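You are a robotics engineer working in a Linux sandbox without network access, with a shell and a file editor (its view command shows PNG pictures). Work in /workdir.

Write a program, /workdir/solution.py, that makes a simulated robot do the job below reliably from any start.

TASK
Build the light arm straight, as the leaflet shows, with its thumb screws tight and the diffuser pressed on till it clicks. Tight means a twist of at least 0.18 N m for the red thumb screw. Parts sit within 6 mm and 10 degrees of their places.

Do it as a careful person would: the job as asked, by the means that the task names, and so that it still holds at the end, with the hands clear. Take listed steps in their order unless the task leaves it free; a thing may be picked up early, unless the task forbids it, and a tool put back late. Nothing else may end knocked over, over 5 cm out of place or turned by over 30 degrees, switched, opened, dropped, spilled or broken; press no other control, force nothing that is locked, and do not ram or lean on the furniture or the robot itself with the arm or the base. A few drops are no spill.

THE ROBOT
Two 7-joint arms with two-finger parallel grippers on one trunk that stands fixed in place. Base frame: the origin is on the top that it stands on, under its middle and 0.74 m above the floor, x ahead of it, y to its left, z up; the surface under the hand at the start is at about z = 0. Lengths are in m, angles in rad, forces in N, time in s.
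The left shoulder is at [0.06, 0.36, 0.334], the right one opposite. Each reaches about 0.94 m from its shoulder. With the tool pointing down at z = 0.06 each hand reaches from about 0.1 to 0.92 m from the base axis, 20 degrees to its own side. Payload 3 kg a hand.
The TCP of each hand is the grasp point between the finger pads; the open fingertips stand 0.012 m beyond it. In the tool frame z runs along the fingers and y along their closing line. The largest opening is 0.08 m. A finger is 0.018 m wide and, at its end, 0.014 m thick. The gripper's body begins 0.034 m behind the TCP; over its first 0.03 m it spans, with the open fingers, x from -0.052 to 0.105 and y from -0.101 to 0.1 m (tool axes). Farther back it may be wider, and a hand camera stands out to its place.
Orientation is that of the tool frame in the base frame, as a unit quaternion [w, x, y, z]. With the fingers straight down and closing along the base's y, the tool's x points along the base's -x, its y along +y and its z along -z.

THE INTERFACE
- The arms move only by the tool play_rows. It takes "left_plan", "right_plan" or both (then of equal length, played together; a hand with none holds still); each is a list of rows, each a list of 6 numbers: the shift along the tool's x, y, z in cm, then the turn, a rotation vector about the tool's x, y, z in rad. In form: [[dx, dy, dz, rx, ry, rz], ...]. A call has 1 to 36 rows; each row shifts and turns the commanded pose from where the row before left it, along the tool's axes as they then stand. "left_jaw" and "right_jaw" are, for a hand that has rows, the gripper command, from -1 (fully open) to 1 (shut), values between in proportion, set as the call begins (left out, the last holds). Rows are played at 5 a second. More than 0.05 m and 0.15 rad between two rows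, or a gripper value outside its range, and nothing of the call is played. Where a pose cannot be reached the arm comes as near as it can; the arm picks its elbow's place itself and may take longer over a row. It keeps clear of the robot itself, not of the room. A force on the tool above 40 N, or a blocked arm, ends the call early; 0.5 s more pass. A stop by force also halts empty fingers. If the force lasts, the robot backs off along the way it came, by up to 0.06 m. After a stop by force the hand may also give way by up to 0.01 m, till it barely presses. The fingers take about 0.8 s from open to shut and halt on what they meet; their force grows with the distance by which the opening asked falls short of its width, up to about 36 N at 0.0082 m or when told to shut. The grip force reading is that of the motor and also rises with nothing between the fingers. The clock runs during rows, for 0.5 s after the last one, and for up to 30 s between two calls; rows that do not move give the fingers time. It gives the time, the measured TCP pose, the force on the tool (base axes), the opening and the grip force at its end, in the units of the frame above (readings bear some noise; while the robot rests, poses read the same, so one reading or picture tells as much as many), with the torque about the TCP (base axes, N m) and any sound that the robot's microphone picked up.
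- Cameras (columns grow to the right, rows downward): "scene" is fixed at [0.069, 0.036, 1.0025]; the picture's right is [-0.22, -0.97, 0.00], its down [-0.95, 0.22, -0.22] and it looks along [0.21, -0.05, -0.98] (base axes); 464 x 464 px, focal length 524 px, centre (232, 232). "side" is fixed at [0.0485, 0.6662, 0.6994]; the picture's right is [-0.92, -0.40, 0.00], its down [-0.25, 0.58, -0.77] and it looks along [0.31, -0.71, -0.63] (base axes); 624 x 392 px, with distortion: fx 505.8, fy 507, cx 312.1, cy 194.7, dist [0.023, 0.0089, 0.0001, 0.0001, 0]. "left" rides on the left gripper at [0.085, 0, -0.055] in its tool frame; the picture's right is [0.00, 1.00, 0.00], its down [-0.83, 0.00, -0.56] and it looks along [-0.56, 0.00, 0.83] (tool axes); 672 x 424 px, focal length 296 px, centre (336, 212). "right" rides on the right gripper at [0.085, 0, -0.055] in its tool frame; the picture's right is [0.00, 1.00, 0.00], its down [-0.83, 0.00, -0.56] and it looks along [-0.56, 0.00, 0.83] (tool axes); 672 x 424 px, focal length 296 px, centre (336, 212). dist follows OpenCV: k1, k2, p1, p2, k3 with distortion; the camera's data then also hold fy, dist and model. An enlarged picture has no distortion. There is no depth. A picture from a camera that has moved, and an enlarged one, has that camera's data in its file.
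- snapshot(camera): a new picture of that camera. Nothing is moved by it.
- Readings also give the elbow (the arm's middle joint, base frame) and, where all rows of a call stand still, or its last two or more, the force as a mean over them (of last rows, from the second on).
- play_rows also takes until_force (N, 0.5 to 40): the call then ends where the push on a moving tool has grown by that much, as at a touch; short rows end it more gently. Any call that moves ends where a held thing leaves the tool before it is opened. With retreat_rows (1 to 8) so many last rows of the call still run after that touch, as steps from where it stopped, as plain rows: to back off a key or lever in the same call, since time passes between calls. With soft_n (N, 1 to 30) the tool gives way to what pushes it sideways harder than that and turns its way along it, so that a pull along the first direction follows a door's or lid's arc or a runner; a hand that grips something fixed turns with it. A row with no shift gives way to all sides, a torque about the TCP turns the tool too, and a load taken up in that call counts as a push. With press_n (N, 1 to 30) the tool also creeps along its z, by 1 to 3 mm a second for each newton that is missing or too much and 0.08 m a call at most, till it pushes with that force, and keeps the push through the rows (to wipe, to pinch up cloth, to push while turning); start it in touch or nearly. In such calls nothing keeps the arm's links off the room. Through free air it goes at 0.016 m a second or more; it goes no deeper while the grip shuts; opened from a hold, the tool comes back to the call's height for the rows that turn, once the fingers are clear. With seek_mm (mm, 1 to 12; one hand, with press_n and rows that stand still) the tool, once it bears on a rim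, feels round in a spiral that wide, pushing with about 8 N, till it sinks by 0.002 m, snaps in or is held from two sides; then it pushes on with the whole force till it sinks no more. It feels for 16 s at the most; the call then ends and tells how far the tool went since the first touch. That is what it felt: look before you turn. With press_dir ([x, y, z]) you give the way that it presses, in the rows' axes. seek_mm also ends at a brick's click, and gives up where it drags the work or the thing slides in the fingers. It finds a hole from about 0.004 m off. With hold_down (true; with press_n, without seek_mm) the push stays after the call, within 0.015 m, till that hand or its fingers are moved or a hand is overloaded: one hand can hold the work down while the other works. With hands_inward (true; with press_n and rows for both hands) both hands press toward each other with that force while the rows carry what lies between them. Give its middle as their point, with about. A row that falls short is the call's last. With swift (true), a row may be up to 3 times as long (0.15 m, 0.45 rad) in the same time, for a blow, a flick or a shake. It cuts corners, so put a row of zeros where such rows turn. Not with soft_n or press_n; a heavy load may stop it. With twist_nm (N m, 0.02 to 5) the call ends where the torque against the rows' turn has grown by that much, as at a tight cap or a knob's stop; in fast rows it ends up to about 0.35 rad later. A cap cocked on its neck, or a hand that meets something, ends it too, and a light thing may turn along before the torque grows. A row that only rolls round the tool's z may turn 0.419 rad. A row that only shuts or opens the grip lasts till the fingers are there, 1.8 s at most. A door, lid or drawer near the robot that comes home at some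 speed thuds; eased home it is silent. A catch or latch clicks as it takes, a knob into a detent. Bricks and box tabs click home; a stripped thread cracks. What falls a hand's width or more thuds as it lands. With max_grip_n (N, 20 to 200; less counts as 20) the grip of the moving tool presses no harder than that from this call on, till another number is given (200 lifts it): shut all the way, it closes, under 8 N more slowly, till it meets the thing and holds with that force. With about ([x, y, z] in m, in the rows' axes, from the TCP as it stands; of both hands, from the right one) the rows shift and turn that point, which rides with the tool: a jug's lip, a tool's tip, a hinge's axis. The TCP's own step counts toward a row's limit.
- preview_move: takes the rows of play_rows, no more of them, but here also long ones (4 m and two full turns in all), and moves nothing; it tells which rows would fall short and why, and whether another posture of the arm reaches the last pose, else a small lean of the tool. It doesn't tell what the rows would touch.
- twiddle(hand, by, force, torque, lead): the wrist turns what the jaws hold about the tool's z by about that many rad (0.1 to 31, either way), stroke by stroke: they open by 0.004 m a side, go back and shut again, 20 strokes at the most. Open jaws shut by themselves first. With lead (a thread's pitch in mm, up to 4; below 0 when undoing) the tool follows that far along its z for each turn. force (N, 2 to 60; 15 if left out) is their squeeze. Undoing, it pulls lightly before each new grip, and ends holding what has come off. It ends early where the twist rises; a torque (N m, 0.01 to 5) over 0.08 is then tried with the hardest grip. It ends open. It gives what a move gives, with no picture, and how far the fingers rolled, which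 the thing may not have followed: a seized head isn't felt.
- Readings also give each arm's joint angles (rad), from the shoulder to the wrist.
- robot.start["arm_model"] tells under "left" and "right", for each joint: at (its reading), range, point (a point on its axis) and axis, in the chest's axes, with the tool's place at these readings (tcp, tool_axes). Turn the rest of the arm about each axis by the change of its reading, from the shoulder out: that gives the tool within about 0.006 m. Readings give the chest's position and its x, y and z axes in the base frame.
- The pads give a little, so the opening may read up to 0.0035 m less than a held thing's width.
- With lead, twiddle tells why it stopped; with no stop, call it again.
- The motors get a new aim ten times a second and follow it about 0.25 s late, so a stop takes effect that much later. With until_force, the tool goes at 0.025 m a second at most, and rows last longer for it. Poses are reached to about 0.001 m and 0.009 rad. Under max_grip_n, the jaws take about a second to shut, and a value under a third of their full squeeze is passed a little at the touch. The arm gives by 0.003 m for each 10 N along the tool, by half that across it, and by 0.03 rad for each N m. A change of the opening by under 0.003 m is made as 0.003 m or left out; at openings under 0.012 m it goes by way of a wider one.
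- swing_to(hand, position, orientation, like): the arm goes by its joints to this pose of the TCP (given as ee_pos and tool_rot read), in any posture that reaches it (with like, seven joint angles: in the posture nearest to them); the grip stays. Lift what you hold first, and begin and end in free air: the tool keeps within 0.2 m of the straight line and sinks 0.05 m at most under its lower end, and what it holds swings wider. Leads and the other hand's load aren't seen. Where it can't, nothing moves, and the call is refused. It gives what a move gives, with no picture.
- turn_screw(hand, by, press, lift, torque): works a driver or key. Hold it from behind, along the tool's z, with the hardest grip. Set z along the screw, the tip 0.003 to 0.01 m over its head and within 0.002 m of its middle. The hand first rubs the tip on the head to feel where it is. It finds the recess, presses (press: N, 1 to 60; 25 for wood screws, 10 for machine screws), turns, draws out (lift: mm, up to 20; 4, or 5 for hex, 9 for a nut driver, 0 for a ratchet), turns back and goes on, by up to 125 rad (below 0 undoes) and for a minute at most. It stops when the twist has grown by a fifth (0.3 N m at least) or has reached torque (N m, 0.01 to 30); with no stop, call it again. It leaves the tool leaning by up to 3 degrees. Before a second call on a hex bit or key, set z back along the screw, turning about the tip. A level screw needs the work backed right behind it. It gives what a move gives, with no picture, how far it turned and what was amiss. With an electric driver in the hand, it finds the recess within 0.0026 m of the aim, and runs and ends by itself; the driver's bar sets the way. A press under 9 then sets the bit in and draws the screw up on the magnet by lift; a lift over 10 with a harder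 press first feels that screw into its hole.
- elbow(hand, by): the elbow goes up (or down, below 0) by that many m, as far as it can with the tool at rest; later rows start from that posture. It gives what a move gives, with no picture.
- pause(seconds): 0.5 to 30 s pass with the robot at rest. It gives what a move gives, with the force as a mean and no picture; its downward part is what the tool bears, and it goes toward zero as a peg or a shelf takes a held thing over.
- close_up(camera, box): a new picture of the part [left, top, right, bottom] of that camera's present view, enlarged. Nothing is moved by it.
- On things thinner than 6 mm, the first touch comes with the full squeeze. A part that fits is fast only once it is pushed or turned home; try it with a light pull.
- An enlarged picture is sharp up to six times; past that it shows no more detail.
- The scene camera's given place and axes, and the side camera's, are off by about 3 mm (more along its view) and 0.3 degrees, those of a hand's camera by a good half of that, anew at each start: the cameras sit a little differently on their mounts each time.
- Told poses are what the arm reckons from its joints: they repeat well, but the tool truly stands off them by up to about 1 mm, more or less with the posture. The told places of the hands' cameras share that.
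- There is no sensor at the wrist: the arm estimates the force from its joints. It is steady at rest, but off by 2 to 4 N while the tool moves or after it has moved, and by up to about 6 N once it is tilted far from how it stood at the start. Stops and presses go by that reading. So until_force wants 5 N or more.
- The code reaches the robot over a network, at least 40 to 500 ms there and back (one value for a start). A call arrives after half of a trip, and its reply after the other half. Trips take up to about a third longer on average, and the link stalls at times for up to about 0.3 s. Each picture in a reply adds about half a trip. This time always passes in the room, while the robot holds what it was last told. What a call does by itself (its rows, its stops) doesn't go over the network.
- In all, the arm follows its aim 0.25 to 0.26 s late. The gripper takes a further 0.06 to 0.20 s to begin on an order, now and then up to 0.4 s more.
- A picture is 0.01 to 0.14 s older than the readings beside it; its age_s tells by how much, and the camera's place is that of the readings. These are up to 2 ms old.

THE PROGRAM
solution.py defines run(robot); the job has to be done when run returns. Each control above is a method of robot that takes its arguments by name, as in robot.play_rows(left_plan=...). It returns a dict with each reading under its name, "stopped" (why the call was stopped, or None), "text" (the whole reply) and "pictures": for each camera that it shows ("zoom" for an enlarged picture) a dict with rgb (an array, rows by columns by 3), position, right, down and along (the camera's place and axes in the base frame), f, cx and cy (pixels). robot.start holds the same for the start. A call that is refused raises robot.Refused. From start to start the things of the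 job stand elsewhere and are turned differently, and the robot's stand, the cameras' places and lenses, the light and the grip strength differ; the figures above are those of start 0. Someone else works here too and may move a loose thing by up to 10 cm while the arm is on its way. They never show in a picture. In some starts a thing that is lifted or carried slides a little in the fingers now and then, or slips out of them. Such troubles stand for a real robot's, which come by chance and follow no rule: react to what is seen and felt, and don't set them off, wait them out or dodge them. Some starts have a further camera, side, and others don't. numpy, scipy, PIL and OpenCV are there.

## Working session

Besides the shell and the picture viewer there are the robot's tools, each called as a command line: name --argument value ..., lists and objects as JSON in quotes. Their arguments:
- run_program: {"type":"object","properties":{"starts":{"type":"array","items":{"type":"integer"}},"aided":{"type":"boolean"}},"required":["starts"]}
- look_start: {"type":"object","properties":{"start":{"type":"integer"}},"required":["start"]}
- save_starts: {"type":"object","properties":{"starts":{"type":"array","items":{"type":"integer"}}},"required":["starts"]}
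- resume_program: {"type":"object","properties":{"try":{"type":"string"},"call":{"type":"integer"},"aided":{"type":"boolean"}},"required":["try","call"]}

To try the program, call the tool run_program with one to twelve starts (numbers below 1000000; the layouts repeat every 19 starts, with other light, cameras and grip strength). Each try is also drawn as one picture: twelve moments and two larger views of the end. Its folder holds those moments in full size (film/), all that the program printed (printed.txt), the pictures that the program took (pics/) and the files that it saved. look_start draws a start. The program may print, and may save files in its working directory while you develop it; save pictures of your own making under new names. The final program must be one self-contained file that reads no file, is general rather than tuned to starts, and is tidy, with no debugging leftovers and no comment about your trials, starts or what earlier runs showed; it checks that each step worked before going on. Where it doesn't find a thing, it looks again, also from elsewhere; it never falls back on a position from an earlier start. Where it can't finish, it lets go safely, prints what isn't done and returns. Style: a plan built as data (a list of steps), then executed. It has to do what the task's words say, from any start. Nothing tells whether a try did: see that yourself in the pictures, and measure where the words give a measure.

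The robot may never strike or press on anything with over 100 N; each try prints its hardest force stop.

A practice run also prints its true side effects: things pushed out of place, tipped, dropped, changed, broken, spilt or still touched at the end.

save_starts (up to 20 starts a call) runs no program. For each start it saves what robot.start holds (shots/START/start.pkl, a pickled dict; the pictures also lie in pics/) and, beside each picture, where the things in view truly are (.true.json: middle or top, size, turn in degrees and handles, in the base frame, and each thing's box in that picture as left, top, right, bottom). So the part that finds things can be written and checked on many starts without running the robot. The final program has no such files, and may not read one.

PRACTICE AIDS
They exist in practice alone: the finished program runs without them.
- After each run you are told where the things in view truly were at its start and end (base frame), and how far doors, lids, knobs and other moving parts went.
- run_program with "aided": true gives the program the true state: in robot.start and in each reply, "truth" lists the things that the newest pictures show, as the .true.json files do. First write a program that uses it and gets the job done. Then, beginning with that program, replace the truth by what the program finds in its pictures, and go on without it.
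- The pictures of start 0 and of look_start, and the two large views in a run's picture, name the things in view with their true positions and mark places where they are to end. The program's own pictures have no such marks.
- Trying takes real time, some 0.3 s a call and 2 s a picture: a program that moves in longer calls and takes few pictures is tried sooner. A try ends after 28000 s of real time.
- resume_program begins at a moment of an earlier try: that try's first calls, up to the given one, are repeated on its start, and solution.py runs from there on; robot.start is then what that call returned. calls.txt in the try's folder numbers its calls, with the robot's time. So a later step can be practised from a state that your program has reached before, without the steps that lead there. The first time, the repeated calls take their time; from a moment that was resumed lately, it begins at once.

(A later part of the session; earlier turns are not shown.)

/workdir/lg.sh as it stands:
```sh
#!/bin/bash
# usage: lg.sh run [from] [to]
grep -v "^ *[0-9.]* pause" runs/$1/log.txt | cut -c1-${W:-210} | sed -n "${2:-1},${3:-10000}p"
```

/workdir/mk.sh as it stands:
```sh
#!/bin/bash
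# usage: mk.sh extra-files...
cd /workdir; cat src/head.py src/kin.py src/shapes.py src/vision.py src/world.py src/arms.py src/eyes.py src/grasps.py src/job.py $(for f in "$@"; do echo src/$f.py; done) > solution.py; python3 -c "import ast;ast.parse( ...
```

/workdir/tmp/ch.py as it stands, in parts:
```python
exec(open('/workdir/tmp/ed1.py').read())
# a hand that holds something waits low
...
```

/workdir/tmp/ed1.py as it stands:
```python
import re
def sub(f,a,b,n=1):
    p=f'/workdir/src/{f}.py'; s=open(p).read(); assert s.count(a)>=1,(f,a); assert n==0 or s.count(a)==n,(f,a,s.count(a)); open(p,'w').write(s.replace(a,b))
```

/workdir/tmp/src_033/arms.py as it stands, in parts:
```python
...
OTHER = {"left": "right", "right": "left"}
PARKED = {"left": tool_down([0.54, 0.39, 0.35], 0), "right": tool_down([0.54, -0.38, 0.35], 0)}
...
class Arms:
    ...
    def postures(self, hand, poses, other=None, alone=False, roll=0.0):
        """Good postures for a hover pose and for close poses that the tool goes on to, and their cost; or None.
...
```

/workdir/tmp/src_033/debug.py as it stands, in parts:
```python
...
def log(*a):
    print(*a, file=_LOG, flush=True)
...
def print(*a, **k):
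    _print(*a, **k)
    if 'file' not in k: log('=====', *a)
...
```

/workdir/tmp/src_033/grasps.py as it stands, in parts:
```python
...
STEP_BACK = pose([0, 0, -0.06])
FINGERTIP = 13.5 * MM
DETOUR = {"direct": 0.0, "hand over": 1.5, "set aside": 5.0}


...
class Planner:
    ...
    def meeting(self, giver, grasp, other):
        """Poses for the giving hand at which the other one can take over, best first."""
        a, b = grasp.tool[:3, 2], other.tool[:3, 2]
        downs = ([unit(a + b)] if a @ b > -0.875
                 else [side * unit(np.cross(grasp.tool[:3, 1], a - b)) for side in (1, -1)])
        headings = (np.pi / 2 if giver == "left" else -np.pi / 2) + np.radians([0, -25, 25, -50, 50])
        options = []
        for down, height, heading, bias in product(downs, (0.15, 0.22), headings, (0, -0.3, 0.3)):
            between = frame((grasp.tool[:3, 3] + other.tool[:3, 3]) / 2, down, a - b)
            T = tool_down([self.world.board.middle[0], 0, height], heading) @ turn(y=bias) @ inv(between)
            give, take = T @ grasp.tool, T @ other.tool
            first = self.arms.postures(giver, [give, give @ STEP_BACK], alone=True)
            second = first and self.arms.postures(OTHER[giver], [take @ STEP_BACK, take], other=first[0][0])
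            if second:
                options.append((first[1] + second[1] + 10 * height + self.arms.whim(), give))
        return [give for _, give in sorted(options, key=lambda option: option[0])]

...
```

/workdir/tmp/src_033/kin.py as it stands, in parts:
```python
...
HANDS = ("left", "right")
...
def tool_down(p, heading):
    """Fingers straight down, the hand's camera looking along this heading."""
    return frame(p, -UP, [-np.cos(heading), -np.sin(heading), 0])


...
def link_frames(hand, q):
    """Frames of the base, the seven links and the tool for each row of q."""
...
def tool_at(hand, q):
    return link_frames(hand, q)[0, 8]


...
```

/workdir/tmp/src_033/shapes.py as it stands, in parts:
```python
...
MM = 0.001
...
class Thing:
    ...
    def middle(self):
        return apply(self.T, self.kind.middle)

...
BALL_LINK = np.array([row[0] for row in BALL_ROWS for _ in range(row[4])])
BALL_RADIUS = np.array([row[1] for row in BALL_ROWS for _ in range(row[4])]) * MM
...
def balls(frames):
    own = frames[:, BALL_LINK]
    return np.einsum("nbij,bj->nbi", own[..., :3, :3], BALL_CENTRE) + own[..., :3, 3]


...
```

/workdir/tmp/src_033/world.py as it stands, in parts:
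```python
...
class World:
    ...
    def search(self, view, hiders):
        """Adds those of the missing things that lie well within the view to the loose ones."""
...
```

```bash
cd /workdir && W=230 ./lg.sh 034_start132 | grep -v "head pan\|identify\|MEETING\| view " | awk '/Done: find/{p=1} p{print} /Done: slide the long/{exit}' | head -70; grep -n "has slid" -B8 runs/034_start121/log.txt | grep -v pause | cut -c1-230
```

```text
===== Done: find the board and the hand grip
SURVEY
    26.3 swing_to right {} -> [529.4 -59.7 284.4] F[-0.6, 1.0, -0.4] w 0.0801 gf 0 q[ 0.57  0.08  0.03  2.09 -0.15  0.98  0.62] (1.6s)
    29.0 swing_to right {} -> [ 540.9 -378.8  349.9] F[-0.4, -0.9, -0.5] w 0.0801 gf 0 q[-0.06 -0.21  0.02  2.26  0.    1.09 -0.04] (2.1s)
SURVEYED thumb [405. 192.  13.]; thumb [430. 147.  17.]; blue [188. 220.  20.]; gold [287.  46.  17.]; lamp [168. 125.  19.]; thumb [ 343. -249.   13.]; diffuser [ 159. -157.   16.] [2.4s cpu]
INSPECT short gold arm [286.73  45.78   7.9 ] yaw 100.20 up [-0.  0.  1.]
    37.4 swing_to right {} -> [472.3  19.7 293.8] F[-0.8, -0.5, -0.6] w 0.0801 gf 0 q[ 0.4  -0.    0.34  2.23  0.05  0.73 -1.43] (2.7s)
    39.9 swing_to right {} -> [327.5  45.8 120.6] F[-0.9, 0.5, 0.8] w 0.0801 gf 0 q[ 0.65  0.21  0.33  2.45 -0.14  0.49 -2.06] (2.4s)
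INSPECTED [1.0s cpu]
PICKING short gold arm aside: right tool [287.9  45.1  22.4] z [ 0. -0. -1.] y [-0.98 -0.18 -0.  ] lean 0 open 29 cost 0.52 | grasp [ 0.   0.  14.8] z [ 0.  0. -1.] w 15.4 [0.3s cpu]
    45.1 swing_to right {} -> [288.5  44.8 115.8] F[-0.7, 0.1, -1.1] w 0.0801 gf 0 q[ 0.79  0.18  0.25  2.52 -0.1   0.45 -0.61] (2.7s)
    46.8 play_rows right {'right_plan': 1, 'right_jaw': 0.2649999999999999} -> [288.6  44.8 115.7] F[-0.7, 0.1, -0.9] w 0.0294 gf 0  (1.1s)
REFIT True short gold arm share 0.89 (1) [287.24  45.71   7.83] yaw 100.13 up [-0.015  0.013  1.   ] moved [-0.6   0.79  0.15] 1.1deg [0.1s cpu]
    49.3 play_rows right {'right_plan': 1} -> [288.4  45.8 115.2] F[-0.9, -0.5, -0.6] w 0.0294 gf 0  (0.8s)
    53.7 play_rows right {'right_plan': 4, 'until_force': 10} -> [287.9  46.   23.3] F[-1.4, -0.6, 0.4] w 0.0294 gf 0  (3.5s)
    54.8 play_rows right {'right_plan': 2} -> [287.9  46.   23.7] F[-0.1, -0.6, 0.1] w 0.0294 gf 0  (1.1s)
    55.9 play_rows right {'right_plan': 2} -> [288.1  46.   22.3] F[-1.3, 0.4, -1.1] w 0.0294 gf 0  (0.9s)
    57.0 play_rows right {'right_plan': 2} -> [287.2  45.9  22.8] F[-1.3, -0.5, -2.2] w 0.0294 gf 0  (0.9s)
    58.1 play_rows right {'right_plan': 1, 'right_jaw': 1.0, 'max_grip_n': 200} -> [287.2  46.   22.8] F[-1.5, -0.4, -1.9] w 0.0153 gf 28  (1.6s)
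    62.5 play_rows right {'right_plan': 8, 'until_force': 8} -> [287.5  45.7 115.1] F[-1.1, -0.3, -1.4] w 0.0153 gf 29  (7.8s)
HELD True short gold arm share 0.88 (1) [286.33  45.48 100.5 ] yaw 99.53 up [-0.005  0.01   1.   ] moved [-1.13 -0.06  0.35] 0.8deg hold [-0.23  1.1  14.41] axis [ 0.011  0.003 -1.   ] [0.1s cpu]
ASIDE right tool [ 451.1 -255.1   14.4] z [-0.   -0.01 -1.  ] y [-1.   -0.01  0.  ] lean 1 open 30 cost 0.57 | grasp [-0.1 -1.1 14.4] z [-0.01  0.   -1.  ] w 15.8 [0.4s cpu]
    66.9 swing_to right {} -> [ 409.2 -186.2  107.6] F[-1.0, -0.3, 0.4] w 0.0153 gf 27 q[ 0.42  0.03  0.04  2.76 -0.06  0.35 -0.96] (5.1s)
    68.3 swing_to right {} -> [ 451.5 -254.5  115.4] F[-0.1, -0.9, -0.5] w 0.0153 gf 28 q[ 0.3   0.04 -0.04  2.71 -0.02  0.4  -1.29] (2.2s)
HELD True short gold arm share 0.88 (1) [ 450.55 -254.39  100.99] yaw 90.14 up [0.002 0.001 1.   ] moved [0.2  0.02 0.1 ] 0.1deg hold [-0.24  0.91 14.31] axis [ 0.011  0.002 -1.   ] [0.1s cpu]
    71.7 play_rows right {'right_plan': 1} -> [ 450.6 -254.6  115. ] F[-0.5, -1.1, -0.8] w 0.0153 gf 28  (2.3s)
    77.4 play_rows right {'right_plan': 25, 'until_force': 8} -> [ 450.9 -255.9   17.7] F[-0.6, -0.4, 0.2] w 0.0153 gf 28  (8.2s)
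    79.5 play_rows right {'right_plan': 5, 'until_force': 8} -> [ 451.  -255.9   14.7] F[-0.7, 1.0, -0.3] w 0.0153 gf 28  (3.1s)
         >> stopped in row 5 (right hand): the force on the tool changed by as much as was asked; the commanded pose now lies on the row's line, as far along as the tool got
         stopped: stopped in row 5 (right hand): the force on the tool changed by as much as was asked; the commanded pose now lies on the row's line, as far along as the tool got
    80.8 play_rows right {'right_plan': 1, 'right_jaw': 0.255} -> [ 451.  -255.9   14.6] F[-0.7, 0.8, -0.3] w 0.0294 gf 0  (1.1s)
    83.2 play_rows right {'right_plan': 9} -> [ 450.7 -256.3  114.6] F[-0.9, -1.4, -1.0] w 0.0294 gf 0  (1.9s)
INSPECT long blue arm [187.7  218.98  11.46] yaw 34.59 up [-0.09  -0.026  0.996]
    85.2 swing_to right {} -> [ 554.3 -300.   326.1] F[-0.9, 0.9, 1.5] w 0.0294 gf 0 q[ 0.23 -0.31 -0.11  2.58 -0.18  0.42 -1.13] (1.6s)
    86.8 swing_to right {} -> [437.7 -46.3 208.3] F[0.3, 0.4, 0.8] w 0.0294 gf 0 q[ 0.48 -0.05  0.22  2.56 -0.38  0.4  -1.11] (1.6s)
    89.3 swing_to right {} -> [208.4 184.8 119.8] F[-0.9, -1.6, 0.4] w 0.0294 gf 0 q[ 0.96  0.4   0.34  2.17 -0.22  0.61 -0.64] (2.3s)
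INSPECTED [1.8s cpu]
PICKING long blue arm goal: right tool [208.7 232.2  24.6] z [-0.28 -0.19 -0.94] y [ 0.56 -0.83 -0.  ] lean 20 open 29 cost 1.19 | grasp [24.9  0.  16.7] z [-0.34  0.   -0.94] w 15.4 [5.7s cpu]
   103.6 swing_to right {} -> [208.4 232.3 115.3] F[0.9, -0.9, -3.2] w 0.0294 gf 0 q[ 0.96  0.64  0.35  1.74  0.01  1.06 -2.47] (8.0s)
   105.0 swing_to right {} -> [209.3 232.1 115.4] F[-1.0, -0.6, -2.4] w 0.0294 gf 0 q[ 1.12  0.62  0.18  1.74  0.13  1.07 -2.55] (1.0s)
   106.5 swing_to right {} -> [233.6 231.  107.5] F[-0.2, -0.1, -1.5] w 0.0294 gf 0 q[ 0.89  0.67  0.39  1.73 -0.03  1.04 -2.51] (1.1s)
   107.8 swing_to right {} -> [208.6 232.  115.2] F[1.9, -2.5, -1.7] w 0.0294 gf 0 q[ 0.7   0.74  0.66  1.73 -0.24  1.09 -2.31] (1.0s)
===== Trying to slide the long blue arm into the grip: the right arm finds no way there
SURVEY
   110.2 swing_to right {} -> [443.2  94.3 271. ] F[-1.3, -0.1, -1.1] w 0.0294 gf 0 q[ 0.52  0.24  0.38  1.92 -0.14  1.06 -1.4 ] (1.8s)
   112.1 swing_to right {} -> [ 574.  -189.7  393. ] F[-0.5, -1.0, 0.6] w 0.0294 gf 0 q[ 0.26 -0.09  0.11  2.03 -0.16  1.16 -0.63] (1.9s)
   114.6 swing_to right {} -> [ 540.1 -379.2  349.7] F[-0.6, 0.3, 0.4] w 0.0294 gf 0 q[-0.08 -0.21  0.04  2.26  0.01  1.1  -0.04] (1.9s)
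SURVEYED thumb [405. 191.  13.]; thumb [430. 147.  17.]; blue [188. 220.  20.]; lamp [168. 125.  19.]; thumb [ 344. -249.   13.]; gold [ 450. -256.    9.]; diffuser [ 159. -157.   16.] [2.0s cpu]
INSPECT long blue arm [187.48 219.57  11.02] yaw 34.54 up [-0.078  0.008  0.997]
   122.1 swing_to right {} -> [ 472.8 -157.3  229. ] F[-0.6, -0.5, -1.1] w 0.0294 gf 0 q[ 0.19 -0.    0.3   2.33 -0.1   1.04 -0.35] (2.6s)
   124.2 swing_to right {} -> [207.9 184.8 120.5] F[-0.3, -1.2, -1.3] w 0.0294 gf 0 q[ 0.97  0.39  0.33  2.17 -0.22  0.61 -0.64] (1.7s)
INSPECTED [1.8s cpu]
PICKING long blue arm goal: right tool [209.6 232.7  27.6] z [-0.28 -0.19 -0.94] y [-0.56  0.83  0.  ] lean 20 open 29 cost 1.30 | grasp [25.9  0.  19.6] z [-0.34  0.   -0.94] w 15.4 [5.9s cpu]
   138.0 swing_to right {} -> [209.6 232.6 115.4] F[1.6, -0.6, -2.2] w 0.0294 gf 0 q[1.03 0.63 0.28 1.74 0.06 1.06 0.64] (6.8s)
   139.1 play_rows right {'right_plan': 1, 'right_jaw': 0.2649999999999999} -> [209.6 232.5 115.4] F[1.6, -0.6, -2.2] w 0.0294 gf 0  (0.7s)
REFIT True long blue arm share 0.90 (1) [189.01 219.78   7.7 ] yaw 34.26 up [-0.001 -0.003  1.   ] moved [ 0.81  1.63 -0.3 ] 0.4deg [0.1s cpu]
   141.5 play_rows right {'right_plan': 1} -> [210.4 234.5 115.4] F[0.7, -0.3, 0.4] w 0.0294 gf 0  (0.8s)
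   145.8 play_rows right {'right_plan': 4, 'until_force': 10} -> [210.4 234.3  27.6] F[-1.6, -1.2, -1.5] w 0.0294 gf 0  (3.6s)
   147.1 play_rows right {'right_plan': 1, 'right_jaw': 1.0, 'max_grip_n': 200} -> [210.3 234.4  27.5] F[-1.6, -1.0, -1.3] w 0.0153 gf 28  (1.8s)
   152.2 play_rows right {'right_plan': 8, 'until_force': 8} -> [210.1 234.5 114.9] F[-0.1, -0.9, -3.7] w 0.0153 gf 29  (7.7s)
HELD True long blue arm share 0.94 (1) [188.09 219.98  95.66] yaw 34.53 up [-0.004 -0.003  1.   ] moved [-0.45  0.37 -0.27] 0.2deg hold [17.75  0.56 27.56] axis [ 0.341 -0.    -0.94 ] [0.1s cpu]
FETCHED right tool [314.   52.2  27.8] z [ 0.    0.34 -0.94] y [ 1.   -0.01 -0.  ] lean 20 open 30 cost 1.58 | grasp [26.1 -0.7 19.8] z [-0.34  0.   -0.94] w 15.8 [6.1s cpu]
   155.9 swing_to right {} -> [312.5 210.1 153.5] F[0.6, -1.0, -0.5] w 0.0153 gf 29 q[ 0.15  0.88  1.13  1.87 -0.83  1.    0.05] (4.4s)
   160.7 swing_to right {} -> [314.2  52.3 115.4] F[-0.8, 0.3, 0.9] w 0.0153 gf 28 q[-0.49  0.9   1.26  2.48 -1.45  0.55 -2.82] (8.3s)
HELD True long blue arm share 0.94 (1) [314.76  77.24  95.57] yaw -90.16 up [-0.001 -0.001  1.   ] moved [-0.14 -1.12  0.09] 0.2deg hold [16.75  0.44 27.1 ] axis [ 0.338 -0.002 -0.941] [0.1s cpu]
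   163.3 play_rows right {'right_plan': 1} -> [314.1  53.3 115.1] F[-0.8, 0.0, 0.5] w 0.0153 gf 28  (1.6s)
   168.2 play_rows right {'right_plan': 21, 'until_force': 8} -> [314.5  54.   32.8] F[-0.1, 0.8, -0.5] w 0.0153 gf 28  (7.4s)
   169.9 play_rows right {'right_plan': 5, 'until_force': 8} -> [314.3  54.2  28.2] F[-0.9, -1.2, 1.0] w 0.0153 gf 28  (2.3s)
   171.0 play_rows right {'right_plan': 1, 'right_jaw': 0.255} -> [314.3  54.2  28.2] F[-0.9, -1.4, 1.3] w 0.0294 gf 0  (1.2s)
   173.3 play_rows right {'right_plan': 8} -> [314.2  53.8 115.5] F[0.1, -0.5, 0.8] w 0.0294 gf 0  (2.3s)
513-  view 74 left f 647
514-HELD True red thumb screw share 0.97 (1) [209.19 -29.78 111.86] yaw -133.11 up [0.836 0.548 0.03 ] moved [-0.18 -0.14 -0.5 ] 1.3deg hold [25.55  0.05  8.95] axis [0.985 0.013 0.171] [0.1s cpu]
515-MEETING left 1 spread 100 [-0.71 -0.59 -0.39] [0.1s cpu]
516-   766.8 swing_to left {} -> [301.    6.9 209.8] F[0.5, 3.7, 0.5] w 0.0087 gf 27 q[0.24 0.13 0.33 2.45 1.08 1.36 0.58] (4.1s)
518-  view 75 left f 648
519-HELD True red thumb screw share 0.97 (1) [286.21  -5.23 227.61] yaw 1.46 up [0.485 0.322 0.813] moved [-0.23  0.59 -1.5 ] 2.8deg hold [23.86  0.52 10.43] axis [0.976 0.008 0.219] [0.1s cpu]
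520:===== Trying to stand the second thumb screw in its joint: the red thumb screw has slid in the left hand
--
813-  view 116 left f 691
814-HELD True red thumb screw share 0.97 (1) [243.04   1.26 115.64] yaw 142.99 up [0.922 0.216 0.321] moved [-0.52  0.84 -0.29] 3.1deg hold [25.41 -0.43  8.35] axis [1.    0.019 0.011] [0.1s cpu]
815-MEETING left 1 spread 101 [-0.71 -0.59 -0.38] [0.1s cpu]
816-  1289.7 swing_to left {} -> [300.9   6.7 209.8] F[0.1, 3.0, -1.1] w 0.0087 gf 26 q[0.25 0.13 0.32 2.45 1.08 1.37 0.58] (6.8s)
818-  view 117 left f 694
819-HELD True red thumb screw share 0.97 (1) [286.21  -5.01 229.81] yaw 25.72 up [0.407 0.097 0.908] moved [-1.41  0.71  0.19] 1.9deg hold [25.79  0.93  9.49] axis [0.999 0.014 0.039] [0.1s cpu]
820:===== Trying to stand the third thumb screw in its joint: the red thumb screw has slid in the left hand
```

```bash
cd /workdir && python3 - <<'E'
exec(open('tmp/ed1.py').read())
sub('grasps','''FINGERTIP = 13.5 * MM
''','''FINGERTIP = 13.5 * MM
NEAREST_MEETING = 0.34  # Closer to the trunk, the arms are folded too tightly to face each other.
''')
sub('grasps','''        options = []
        for down, height, heading, bias in product(downs, (0.15, 0.22), headings, (0, -0.3, 0.3)):
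''','''        ahead, options = max(self.world.board.middle[0], NEAREST_MEETING), []
        for down, height, heading, bias in product(downs, (0.15, 0.22), headings, (0, -0.3, 0.3)):
''')
sub('grasps','''tool_down([self.world.board.middle[0], 0, height], heading)''','''tool_down([ahead, 0, height], heading)''')
E
./mk.sh debug; diff -r src tmp/src_033; python3 -c "print([(s,s%19) for s in (121,125,126,130,132)])"; grep -h "light arm board" -r runs/*/printed.txt | head -1
```

```text
2234 solution.py
diff -r src/grasps.py tmp/src_033/grasps.py
9d8
< NEAREST_MEETING = 0.34  # Closer to the trunk, the arms are folded too tightly to face each other.
251c250
<         ahead, options = max(self.world.board.middle[0], NEAREST_MEETING), []
---
>         options = []
254c253
<             T = tool_down([ahead, 0, height], heading) @ turn(y=bias) @ inv(between)
---
>             T = tool_down([self.world.board.middle[0], 0, height], heading) @ turn(y=bias) @ inv(between)
[(121, 7), (125, 11), (126, 12), (130, 16), (132, 18)]
{'stopped': None, 'text': 'every row is in reach', 'every row is in reach': '', 'truth': [{'name': 'long blue arm', 'centre': [0.274, 0.22, 0.017], 'size': [0.096, 0.016, 0.018], 'yaw': -30.0, 'tilt': 0, 'foot_top_z': [0.008, 0.026]}, {'name': 'short gold arm', 'centre': [0.283, -0.009, 0.017], 'size': [0.068, 0.016, 0.018], 'yaw': 68.0, 'tilt': 0, 'foot_top_z': [0.008, 0.026]}, {'name': 'video lamp', 'centre': [0.238, 0.126, 0.018], 'size': [0.071, 0.046, 0.02], 'yaw': 36.0, 'tilt': 0, 'foot_top_z': [0.008, 0.028]}, {'name': 'red thumb screw', 'centre': [0.42, 0.087, 0.021], 'size': [0.025, 0.025, 0.045], 'yaw': 48.0, 'tilt': 90, 'foot_top_z': [0.005, 0.037]}, {'name': 'red thumb screw', 'centre': [0.509, -0.037, 0.013], 'size': [0.025, 0.025, 0.045], 'yaw':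 -15.0, 'tilt': 90, 'foot_top_z': [-0.005, 0.031]}, {'name': 'red thumb screw', 'centre': [0.263, -0.123, 0.021], 'size': [0.025, 0.025, 0.045], 'yaw': -157.0, 'tilt': 90, 'foot_top_z': [0.003, 0.039]}, {'name': 'white diffuser', 'centre': [0.301, -0.199, 0.016], 'size': [0.048, 0.048, 0.016], 'yaw': -71.0, 'tilt': 0, 'foot_top_z': [0.008, 0.024]}, {'name': 'screw holder', 'centre': [0.433, -0.05, 0.019], 'size': [0.124, 0.036, 0.022], 'yaw': -90.0, 'tilt': 0, 'foot_top_z': [0.008, 0.03]}, {'name': 'light arm board', 'centre': [0.345, 0.03, 0.008], 'size': [0.54, 0.24, 0.015], 'yaw': -90.0, 'tilt': 0, 'foot_top_z': [0.0, 0.015]}, {'name': 'hand grip', 'centre': [0.365, 0.146, 0.019], 'size': [0.121, 0.032, 0.022], 'yaw': -90.0, 'tilt': 0, 'foot_top_z': [0.008, 0.03]}, {'name': 'light arm leaflet', 'centre': [0.628, 0.018, 0.133], 'size': [0.42, 0.193, 0.265], 'yaw': -90.0, 'tilt': 0, 'foot_top_z': [0.0, 0.265]}], 'pictures': {}}
```

run_program --starts '[140,144,145,149,151]'

```text
start 140: the program ran to its end; ended at 1239 s after 554 calls; force stops 0; side effects: none; picture: runs/035_start140/film.png
truly, at the start (base frame, m): long blue arm middle [0.292, 0.213, 0.017], turned -39.0 degrees; short gold arm middle [0.271, 0.033, 0.017], turned 86.0 degrees; video lamp middle [0.172, 0.046, 0.018], turned -11.0 degrees; red thumb screw middle [0.397, 0.079, 0.021], turned 82.0 degrees; red thumb screw middle [0.371, -0.012, 0.021], turned 119.0 degrees; red thumb screw middle [0.408, -0.286, 0.013], turned 99.0 degrees; white diffuser middle [0.304, -0.25, 0.016], turned 87.0 degrees; light arm leaflet middle [0.546, 0.009, 0.133], turned -87.0 degrees; screw holder middle [0.383, -0.1, 0.019], turned -90.0 degrees; hand grip middle [0.315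, 0.096, 0.019], turned -90.0 degrees
truly, at the end (base frame, m): long blue arm middle [0.315, 0.004, 0.017], turned -90.0 degrees; short gold arm middle [0.315, -0.062, 0.017], turned -91.0 degrees; video lamp middle [0.316, -0.115, 0.018], turned -89.0 degrees; red thumb screw middle [0.315, -0.036, 0.031], turned 37.0 degrees; red thumb screw middle [0.315, 0.044, 0.031], turned -144.0 degrees; red thumb screw middle [0.315, -0.088, 0.031], turned -119.0 degrees; white diffuser middle [0.316, -0.128, 0.03], turned -87.0 degrees
Done: find the board and the hand grip
Done: slide the long blue arm into the grip
Done: stand the first thumb screw in its joint
Done: tighten the first thumb screw
Done: slide the short gold arm into the blue one
Done: stand the second thumb screw in its joint
Done: tighten the second thumb screw
Trying to slide the lamp into the gold arm: the video lamp slipped out of the left hand
Done: slide the lamp into the gold arm
Done: stand the third thumb screw in its joint
Done: tighten the third thumb screw
Done: set the diffuser on the lamp
Done: press the diffuser on till it clicks

start 144: the program ran to its end; ended at 1445 s after 583 calls; force stops 0; side effects: none; picture: runs/035_start144/film.png
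truly, at the start (base frame, m): long blue arm middle [0.194, 0.07, 0.017], turned 10.0 degrees; short gold arm middle [0.274, -0.04, 0.017], turned -76.0 degrees; video lamp middle [0.254, -0.27, 0.01], turned 8.0 degrees; red thumb screw middle [0.395, 0.151, 0.017], turned 83.0 degrees; red thumb screw middle [0.459, 0.01, 0.009], turned -8.0 degrees; red thumb screw middle [0.159, -0.192, 0.009], turned -28.0 degrees; white diffuser middle [0.313, -0.184, 0.016], turned -61.0 degrees; light arm leaflet middle [0.571, 0.043, 0.133], turned -87.0 degrees; screw holder middle [0.383, -0.05, 0.019], turned -90.0 degrees; hand grip middle [0.315, 0.146, 0.019], turned -90.0 degrees; light arm board middle [0.295, 0.03, 0.008], turned -90.0 degrees
truly, at the end (base frame, m): long blue arm middle [0.316, 0.052, 0.017], turned -90.0 degrees; short gold arm middle [0.315, -0.014, 0.017], turned -90.0 degrees; video lamp middle [0.315, -0.068, 0.018], turned -90.0 degrees; red thumb screw middle [0.316, 0.092, 0.031], turned 79.0 degrees; red thumb screw middle [0.316, 0.012, 0.031], turned 18.0 degrees; red thumb screw middle [0.315, -0.04, 0.031], turned 106.0 degrees; white diffuser middle [0.315, -0.08, 0.03], turned -90.0 degrees; light arm leaflet middle [0.571, 0.043, 0.133], turned -87.0 degrees
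Done: find the board and the hand grip
Done: slide the long blue arm into the grip
Done: stand the first thumb screw in its joint
Done: tighten the first thumb screw
Done: slide the short gold arm into the blue one
Trying to stand the second thumb screw in its joint: the left hand did not get hold of the red thumb screw
Done: stand the second thumb screw in its joint
Done: tighten the second thumb screw
Trying to slide the lamp into the gold arm: the left arm finds no way there
Done: slide the lamp into the gold arm
Done: stand the third thumb screw in its joint
Done: tighten the third thumb screw
Done: set the diffuser on the lamp
Done: press the diffuser on till it clicks

start 145: the program ran to its end; ended at 1222 s after 587 calls; force stops 0; side effects: none; picture: runs/035_start145/film.png
truly, at the start (base frame, m): long blue arm middle [0.401, 0.09, 0.017], turned 129.0 degrees; short gold arm middle [0.267, 0.001, 0.017], turned -22.0 degrees; video lamp middle [0.269, -0.296, 0.017], turned -89.0 degrees; red thumb screw middle [0.456, -0.026, 0.009], turned 10.0 degrees; red thumb screw middle [0.445, -0.066, 0.023], turned -22.0 degrees; red thumb screw middle [0.338, -0.323, 0.023], turned -91.0 degrees; white diffuser middle [0.135, -0.217, 0.008], turned -115.0 degrees; light arm leaflet middle [0.565, -0.063, 0.133], turned -90.0 degrees; screw holder middle [0.383, -0.1, 0.019], turned -90.0 degrees; hand grip middle [0.315, 0.096, 0.019], turned -90.0 degrees; light arm board middle [0.295, -0.02, 0.008], turned -90.0 degrees
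truly, at the end (base frame, m): long blue arm middle [0.315, 0.005, 0.017], turned -91.0 degrees; short gold arm middle [0.314, -0.061, 0.017], turned -91.0 degrees; video lamp middle [0.314, -0.115, 0.018], turned -90.0 degrees; red thumb screw middle [0.314, -0.035, 0.031], turned -146.0 degrees; red thumb screw middle [0.315, 0.045, 0.031], turned -94.0 degrees; red thumb screw middle [0.314, -0.087, 0.031], turned 151.0 degrees; white diffuser middle [0.314, -0.127, 0.03], turned 2.0 degrees; light arm leaflet middle [0.566, -0.063, 0.133], turned -90.0 degrees
Done: find the board and the hand grip
Done: slide the long blue arm into the grip
Done: stand the first thumb screw in its joint
Done: tighten the first thumb screw
Done: slide the short gold arm into the blue one
Done: stand the second thumb screw in its joint
Done: tighten the second thumb screw
Done: slide the lamp into the gold arm
Done: stand the third thumb screw in its joint
Done: tighten the third thumb screw
Done: set the diffuser on the lamp
Done: press the diffuser on till it clicks

start 149: the program ran to its end; ended at 1531 s after 633 calls; force stops 0; side effects: none; picture: runs/035_start149/film.png
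truly, at the start (base frame, m): long blue arm middle [0.212, 0.147, 0.017], turned -81.0 degrees; short gold arm middle [0.236, 0.035, 0.017], turned 26.0 degrees; video lamp middle [0.234, -0.079, 0.018], turned 47.0 degrees; red thumb screw middle [0.352, 0.137, 0.021], turned 91.0 degrees; red thumb screw middle [0.432, 0.068, 0.013], turned 33.0 degrees; red thumb screw middle [0.141, -0.238, 0.012], turned -58.0 degrees; white diffuser middle [0.136, -0.066, 0.008], turned -50.0 degrees; light arm leaflet middle [0.557, 0.12, 0.133], turned -88.0 degrees; screw holder middle [0.383, 0.0, 0.019], turned -90.0 degrees; hand grip middle [0.315, 0.196, 0.019], turned -90.0 degrees
truly, at the end (base frame, m): long blue arm middle [0.314, 0.102, 0.017], turned -90.0 degrees; short gold arm middle [0.313, 0.036, 0.017], turned -92.0 degrees; video lamp middle [0.312, -0.018, 0.018], turned -91.0 degrees; red thumb screw middle [0.314, 0.062, 0.031], turned -143.0 degrees; red thumb screw middle [0.315, 0.142, 0.031], turned -85.0 degrees; red thumb screw middle [0.312, 0.01, 0.031], turned -146.0 degrees; white diffuser middle [0.312, -0.03, 0.03], turned 76.0 degrees; light arm leaflet middle [0.557, 0.12, 0.133], turned -88.0 degrees; hand grip middle [0.315, 0.194, 0.019], turned -90.0 degrees
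Done: find the board and the hand grip
Done: slide the long blue arm into the grip
Done: stand the first thumb screw in its joint
Done: tighten the first thumb screw
Done: slide the short gold arm into the blue one
Done: stand the second thumb screw in its joint
Done: tighten the second thumb screw
Trying to slide the lamp into the gold arm: the video lamp does not sit right in its joint
Done: slide the lamp into the gold arm
Done: stand the third thumb screw in its joint
Done: tighten the third thumb screw
Done: set the diffuser on the lamp
Done: press the diffuser on till it clicks

start 151: the program ran to its end; ended at 1507 s after 618 calls; force stops 0; side effects: none; picture: runs/035_start151/film.png
truly, at the start (base frame, m): long blue arm middle [0.189, 0.22, 0.017], turned 34.0 degrees; short gold arm middle [0.288, 0.047, 0.017], turned 100.0 degrees; video lamp middle [0.17, 0.125, 0.018], turned -36.0 degrees; red thumb screw middle [0.406, 0.192, 0.013], turned 81.0 degrees; red thumb screw middle [0.433, 0.146, 0.012], turned -15.0 degrees; red thumb screw middle [0.345, -0.248, 0.013], turned 47.0 degrees; white diffuser middle [0.162, -0.157, 0.013], turned -109.0 degrees; light arm leaflet middle [0.557, 0.077, 0.133], turned -90.0 degrees; screw holder middle [0.383, 0.0, 0.019], turned -90.0 degrees; hand grip middle [0.315, 0.196, 0.019], turned -90.0 degrees
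truly, at the end (base frame, m): long blue arm middle [0.317, 0.101, 0.017], turned -89.0 degrees; short gold arm middle [0.317, 0.035, 0.017], turned -90.0 degrees; video lamp middle [0.316, -0.018, 0.018], turned -90.0 degrees; red thumb screw middle [0.316, 0.141, 0.031], turned 16.0 degrees; red thumb screw middle [0.317, 0.009, 0.031], turned -147.0 degrees; red thumb screw middle [0.317, 0.061, 0.031], turned -98.0 degrees; white diffuser middle [0.316, -0.031, 0.03], turned 127.0 degrees; light arm leaflet middle [0.557, 0.077, 0.133], turned -90.0 degrees; hand grip middle [0.316, 0.194, 0.019], turned -90.0 degrees
Done: find the board and the hand grip
Done: slide the long blue arm into the grip
Done: stand the first thumb screw in its joint
Done: tighten the first thumb screw
Trying to slide the short gold arm into the blue one: the left hand did not get hold of the short gold arm
Done: slide the short gold arm into the blue one
Done: stand the second thumb screw in its joint
Done: tighten the second thumb screw
Done: slide the lamp into the gold arm
Done: stand the third thumb screw in its joint
Done: tighten the third thumb screw
Done: set the diffuser on the lamp
Done: press the diffuser on till it clicks
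```

```bash
cd /workdir; for r in runs/035_start*; do echo $r; python3 - $r <<'E'
import sys,re,numpy as np
L=open(sys.argv[1]+'/log.txt').read().splitlines()
big=[]
for l in L:
    m=re.search(r' F\[([^\]]*)\]',l)
    if m:
        f=np.linalg.norm([float(x) for x in m.group(1).split(',')])
        if f>16: big.append((round(f),l.strip()[:90]))
print('  big',big); print('  refused',sum('REFUSED' in l for l in L),' heard',[l.strip()[:70] for l in L if 'heard' in l], ' torque stops',sum('stopped:' in l and 'torque' in l for l in L))
print('  meetings',[l.split()[2]+'@'+l.split()[4] for l,n in zip(L,L[1:]) if l.startswith('MEETING') and 'swing_to' in n])
E
done; grep -n "finds no way" -B14 runs/035_start144/log.txt | grep -v "pause\|MEETING" | cut -c1-250
```

```text
runs/035_start140
  big []
  refused 0  heard ['>> heard: snap']  torque stops 6
  meetings ['3@100', '4@100', '4@101']
runs/035_start144
  big []
  refused 10  heard ['>> heard: snap']  torque stops 6
  meetings ['6@101', '8@90', '8@91']
runs/035_start145
  big []
  refused 24  heard ['>> heard: snap']  torque stops 6
  meetings ['3@169', '6@100', '4@179']
runs/035_start149
  big []
  refused 0  heard ['>> heard: snap']  torque stops 6
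  meetings ['5@101', '5@101', '7@101']
runs/035_start151
  big []
  refused 0  heard ['>> heard: snap']  torque stops 6
  meetings ['5@101', '4@101', '6@101']
538-   920.2 swing_to left {} -> [ 312.1 -327.4  133. ] F[0.5, -0.2, 0.5] w 0.0388 gf 0 q[ 1.06  0.72  0.17  1.6  -0.04  0.65  1.23] (1.0s)
539-   REFUSED swing_to {'hand': 'left', 'position': array([ 0.23 , -0.272,  0.115]), 'orientation': [-0.08731472215233611, -0.06793600760362811, 0.9938519051071263, -0.004385074831260453], 'like': array([1.055, 0.627, 0.244, 1.773, 0.042, 0.791, 1.3
540-   921.8 swing_to left {} -> [ 271.6 -301.2  122.9] F[1.8, -1.0, 0.2] w 0.0388 gf 0 q[1.07 0.67 0.2  1.69 0.01 0.72 1.29] (0.8s)
541-   REFUSED swing_to {'hand': 'left', 'position': array([ 0.23 , -0.272,  0.115]), 'orientation': [-0.08731472215233611, -0.06793600760362811, 0.9938519051071263, -0.004385074831260453], 'like': array([1.055, 0.627, 0.244, 1.773, 0.042, 0.791, 1.3
542-   923.3 swing_to left {} -> [ 250.9 -286.9  118.4] F[1.7, -0.7, -0.2] w 0.0388 gf 0 q[1.07 0.65 0.21 1.73 0.03 0.75 1.32] (0.8s)
543-   REFUSED swing_to {'hand': 'left', 'position': array([ 0.23 , -0.272,  0.115]), 'orientation': [-0.08731472215233611, -0.06793600760362811, 0.9938519051071263, -0.004385074831260453], 'like': array([1.055, 0.627, 0.244, 1.773, 0.042, 0.791, 1.3
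544-   924.7 swing_to left {} -> [ 241.1 -279.2  115.8] F[1.7, -1.5, -0.4] w 0.0388 gf 0 q[1.07 0.64 0.22 1.75 0.04 0.77 1.34] (0.7s)
545-   REFUSED swing_to {'hand': 'left', 'position': array([ 0.23 , -0.272,  0.115]), 'orientation': [-0.08731472215233611, -0.06793600760362811, 0.9938519051071263, -0.004385074831260453], 'like': array([1.055, 0.627, 0.244, 1.773, 0.042, 0.791, 1.3
546-   927.8 swing_to left {} -> [547.1  16.2 385.1] F[-0.1, -1.5, -1.0] w 0.0388 gf 0 q[ 0.94  0.11 -0.26  1.82 -0.24  1.22  0.86] (1.8s)
547-   REFUSED swing_to {'hand': 'left', 'position': array([ 0.23 , -0.272,  0.115]), 'orientation': [-0.08731472215233611, -0.06793600760362811, 0.9938519051071263, -0.004385074831260453], 'like': array([1.055, 0.627, 0.244, 1.773, 0.042, 0.791, 1.3
548-   930.4 swing_to left {} -> [ 423.1 -165.5  245.5] F[0.8, -0.7, -0.4] w 0.0388 gf 0 q[ 1.    0.37 -0.01  1.8  -0.1   1.    1.12] (1.5s)
549-   932.0 swing_to left {} -> [ 230.1 -271.4  114.7] F[0.2, -0.3, 1.2] w 0.0388 gf 0 q[1.06 0.62 0.24 1.78 0.04 0.79 1.36] (1.1s)
550-   934.6 swing_to left {} -> [ 231.4 -271.8  114.9] F[0.7, 0.2, 1.9] w 0.0388 gf 0 q[ 0.83  0.68  0.49  1.77 -0.18  0.8   1.5 ] (1.4s)
551-   936.2 swing_to left {} -> [ 231.2 -271.3  114.1] F[1.8, -0.3, 2.1] w 0.0388 gf 0 q[ 0.72  0.73  0.62  1.77 -0.31  0.82  1.58] (0.8s)
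552:===== Trying to slide the lamp into the gold arm: the left arm finds no way there
```

```bash
cd /workdir && grep -n "REFUSED" runs/035_start145/log.txt | sed -e "s/'orientation': \[[^]]*\], //" | cut -c1-330 | awk 'NR<=3 || NR%4==0'; grep -n "=====" runs/035_start145/log.txt
```

```text
529:   REFUSED swing_to {'hand': 'left', 'position': array([ 0.27 , -0.31 ,  0.115]), 'like': array([ 0.994,  0.897,  0.414,  1.304, -0.407,  1.222, -0.077])} it found no way there; nothing moved
531:   REFUSED swing_to {'hand': 'left', 'position': array([ 0.27 , -0.31 ,  0.115]), 'like': array([ 0.994,  0.897,  0.414,  1.304, -0.407,  1.222, -0.077])} it found no way there; nothing moved
533:   REFUSED swing_to {'hand': 'left', 'position': array([ 0.27 , -0.31 ,  0.115]), 'like': array([ 0.994,  0.897,  0.414,  1.304, -0.407,  1.222, -0.077])} it found no way there; nothing moved
535:   REFUSED swing_to {'hand': 'left', 'position': array([ 0.27 , -0.31 ,  0.115]), 'like': array([ 0.994,  0.897,  0.414,  1.304, -0.407,  1.222, -0.077])} it found no way there; nothing moved
543:   REFUSED swing_to {'hand': 'left', 'position': array([ 0.27 , -0.31 ,  0.115]), 'like': array([ 0.994,  0.897,  0.414,  1.304, -0.407,  1.222, -0.077])} it found no way there; nothing moved
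551:   REFUSED swing_to {'hand': 'left', 'position': array([ 0.27 , -0.31 ,  0.115]), 'like': array([ 0.994,  0.897,  0.414,  1.304, -0.407,  1.222, -0.077])} it found no way there; nothing moved
562:   REFUSED swing_to {'hand': 'left', 'position': array([ 0.27 , -0.31 ,  0.115]), 'like': array([ 0.994,  0.897,  0.414,  1.304, -0.407,  1.222, -0.077])} it found no way there; nothing moved
569:   REFUSED swing_to {'hand': 'left', 'position': array([ 0.271, -0.311,  0.129]), 'like': array([ 0.992,  0.867,  0.405,  1.317, -0.37 ,  1.216, -0.075])} it found no way there; nothing moved
577:   REFUSED swing_to {'hand': 'left', 'position': array([ 0.27 , -0.31 ,  0.115]), 'like': array([ 0.994,  0.897,  0.414,  1.304, -0.407,  1.222, -0.077])} it found no way there; nothing moved
21:===== Done: find the board and the hand grip
141:===== Done: slide the long blue arm into the grip
235:===== Done: stand the first thumb screw in its joint
263:===== Done: tighten the first thumb screw
348:===== Done: slide the short gold arm into the blue one
471:===== Done: stand the second thumb screw in its joint
500:===== Done: tighten the second thumb screw
640:===== Done: slide the lamp into the gold arm
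724:===== Done: stand the third thumb screw in its joint
753:===== Done: tighten the third thumb screw
818:===== Done: set the diffuser on the lamp
833:===== Done: press the diffuser on till it clicks
```

```bash
cd /workdir && cat > tmp/m3.py <<'E'
exec(open('dev.py').read())
import re
parked={h:min(postures(h,PARKED[h]),key=discomfort) for h in HANDS}
def across(hand,q):
    c=balls(link_frames(hand,q))[0]; t=balls(link_frames(OTHER[hand],parked[OTHER[hand]]))[0]
    inner=BALL_LINK<=2; out=[]
    for sel in (BALL_LINK==8,(BALL_LINK>=5)&(BALL_LINK<8)):
        out.append((np.linalg.norm(c[sel,None]-t[inner],axis=-1)-BALL_RADIUS[sel,None]-BALL_RADIUS[inner]).min())
    return np.round(np.array(out)*1000)
ref,ok=set(),set()
for f in sorted(glob.glob('runs/02[89]_*/log.txt')+glob.glob('runs/03*/log.txt')):
    for l in open(f):
        if 'REFUSED swing_to' in l:
            h=re.search(r"'hand': '(\w+)'",l).group(1); q=np.array([float(x) for x in re.search(r"'like': array\(\[([^\]]*)\]",l).group(1).split(',')])
            a=across(h,q)
            if a.min()<70: ref.add((a[0],a[1],f[5:17],h,tuple(np.round(tool_at(h,q)[:3,3],2))))
        elif 'swing_to' in l and ' q[' in l:
            h=l.split()[2]; q=np.array([float(x) for x in re.search(r" q\[([^\]]*)\]",l).group(1).split()])
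            a=across(h,q)
            if a.min()<70: ok.add((a[0],a[1],f[5:17],h,tuple(np.round(tool_at(h,q)[:3,3],2))))
print('refused');[print('  ',*[np.array(v).tolist() for v in x]) for x in sorted(ref)]
print('reached');[print('  ',*[np.array(v).tolist() for v in x]) for x in sorted(ok)[:45]]
E
python3 tmp/m3.py
```

```text
refused
   33.0 11.0 029_start94/ left [0.22, -0.27, 0.12]
   35.0 15.0 029_start94/ left [0.23, -0.27, 0.12]
   37.0 18.0 035_start144 left [0.23, -0.27, 0.12]
   44.0 11.0 035_start145 left [0.27, -0.31, 0.12]
   46.0 15.0 035_start145 left [0.27, -0.31, 0.13]
   50.0 15.0 029_start93/ left [0.2, -0.26, 0.12]
   50.0 16.0 028_start74/ left [0.2, -0.26, 0.12]
   51.0 18.0 030_start112 left [0.2, -0.25, 0.12]
   71.0 14.0 030_start106 left [0.23, -0.27, 0.12]
   73.0 12.0 032_start118 left [0.26, -0.3, 0.12]
   74.0 13.0 030_start99/ left [0.26, -0.3, 0.12]
   78.0 14.0 032_start118 left [0.26, -0.3, 0.12]
   79.0 11.0 028_start80/ left [0.25, -0.35, 0.11]
   81.0 15.0 032_start118 left [0.26, -0.3, 0.12]
reached
   29.0 36.0 035_start144 left [0.19, -0.21, 0.12]
   29.0 37.0 030_start106 left [0.19, -0.21, 0.12]
   31.0 23.0 029_start94/ left [0.22, -0.26, 0.12]
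   31.0 27.0 032_start113 left [0.22, -0.27, 0.12]
   33.0 13.0 035_start149 left [0.18, -0.24, 0.12]
   33.0 39.0 028_start87/ left [0.2, -0.21, 0.12]
   34.0 13.0 032_start111 left [0.18, -0.24, 0.12]
   34.0 58.0 032_start116 right [0.22, 0.25, 0.12]
   35.0 16.0 030_start113 left [0.27, -0.33, 0.11]
   35.0 16.0 034_start132 right [0.2, 0.23, 0.11]
   36.0 17.0 028_start87/ left [0.23, -0.27, 0.12]
   36.0 17.0 030_start106 left [0.23, -0.27, 0.11]
   36.0 31.0 030_start103 left [0.2, -0.3, 0.19]
   37.0 17.0 035_start144 left [0.23, -0.27, 0.12]
   37.0 19.0 030_start99/ left [0.24, -0.34, 0.12]
   37.0 22.0 034_start132 right [0.21, 0.23, 0.12]
   37.0 35.0 028_start87/ left [0.23, -0.27, 0.12]
   37.0 35.0 030_start106 left [0.23, -0.27, 0.11]
   37.0 47.0 032_start113 right [0.19, 0.23, 0.12]
   38.0 24.0 030_start113 right [0.21, 0.23, 0.11]
   38.0 43.0 035_start144 left [0.23, -0.27, 0.11]
   39.0 20.0 035_start145 left [0.17, -0.22, 0.12]
   39.0 21.0 034_start126 left [0.17, -0.22, 0.12]
   39.0 44.0 030_start106 left [0.23, -0.27, 0.11]
   39.0 46.0 032_start116 right [0.23, 0.25, 0.11]
   39.0 60.0 034_start126 left [0.25, -0.3, 0.27]
   39.0 62.0 032_start116 right [0.22, 0.25, 0.11]
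   39.0 63.0 032_start116 right [0.23, 0.25, 0.11]
   40.0 19.0 029_start92/ left [0.18, -0.24, 0.12]
   40.0 20.0 035_start144 left [0.24, -0.28, 0.12]
   40.0 29.0 029_start91/ right [0.25, 0.26, 0.12]
   40.0 36.0 035_start144 left [0.23, -0.27, 0.11]
   40.0 40.0 030_start113 right [0.21, 0.24, 0.12]
   40.0 40.0 032_start113 right [0.21, 0.23, 0.12]
   40.0 45.0 028_start87/ left [0.23, -0.27, 0.12]
   40.0 47.0 032_start116 right [0.23, 0.25, 0.11]
   41.0 19.0 035_start145 left [0.27, -0.31, 0.12]
   41.0 36.0 029_start97/ right [0.22, 0.24, 0.11]
   41.0 44.0 030_start113 right [0.21, 0.23, 0.11]
   41.0 45.0 032_start113 right [0.21, 0.23, 0.12]
   41.0 54.0 030_start113 right [0.21, 0.23, 0.12]
   41.0 65.0 032_start113 right [0.19, 0.22, 0.11]
   42.0 21.0 029_start94/ left [0.25, -0.29, 0.11]
   42.0 23.0 030_start113 right [0.21, 0.23, 0.12]
   42.0 29.0 032_start113 right [0.21, 0.23, 0.12]
```

```bash
cd /workdir && ./mk.sh && cp solution.py tmp/solution_036.py && grep -c -i "debug\|pickle\|open(\|truth" solution.py; awk 'length>120' solution.py | wc -l
```

```text
2147 solution.py
0
0
```

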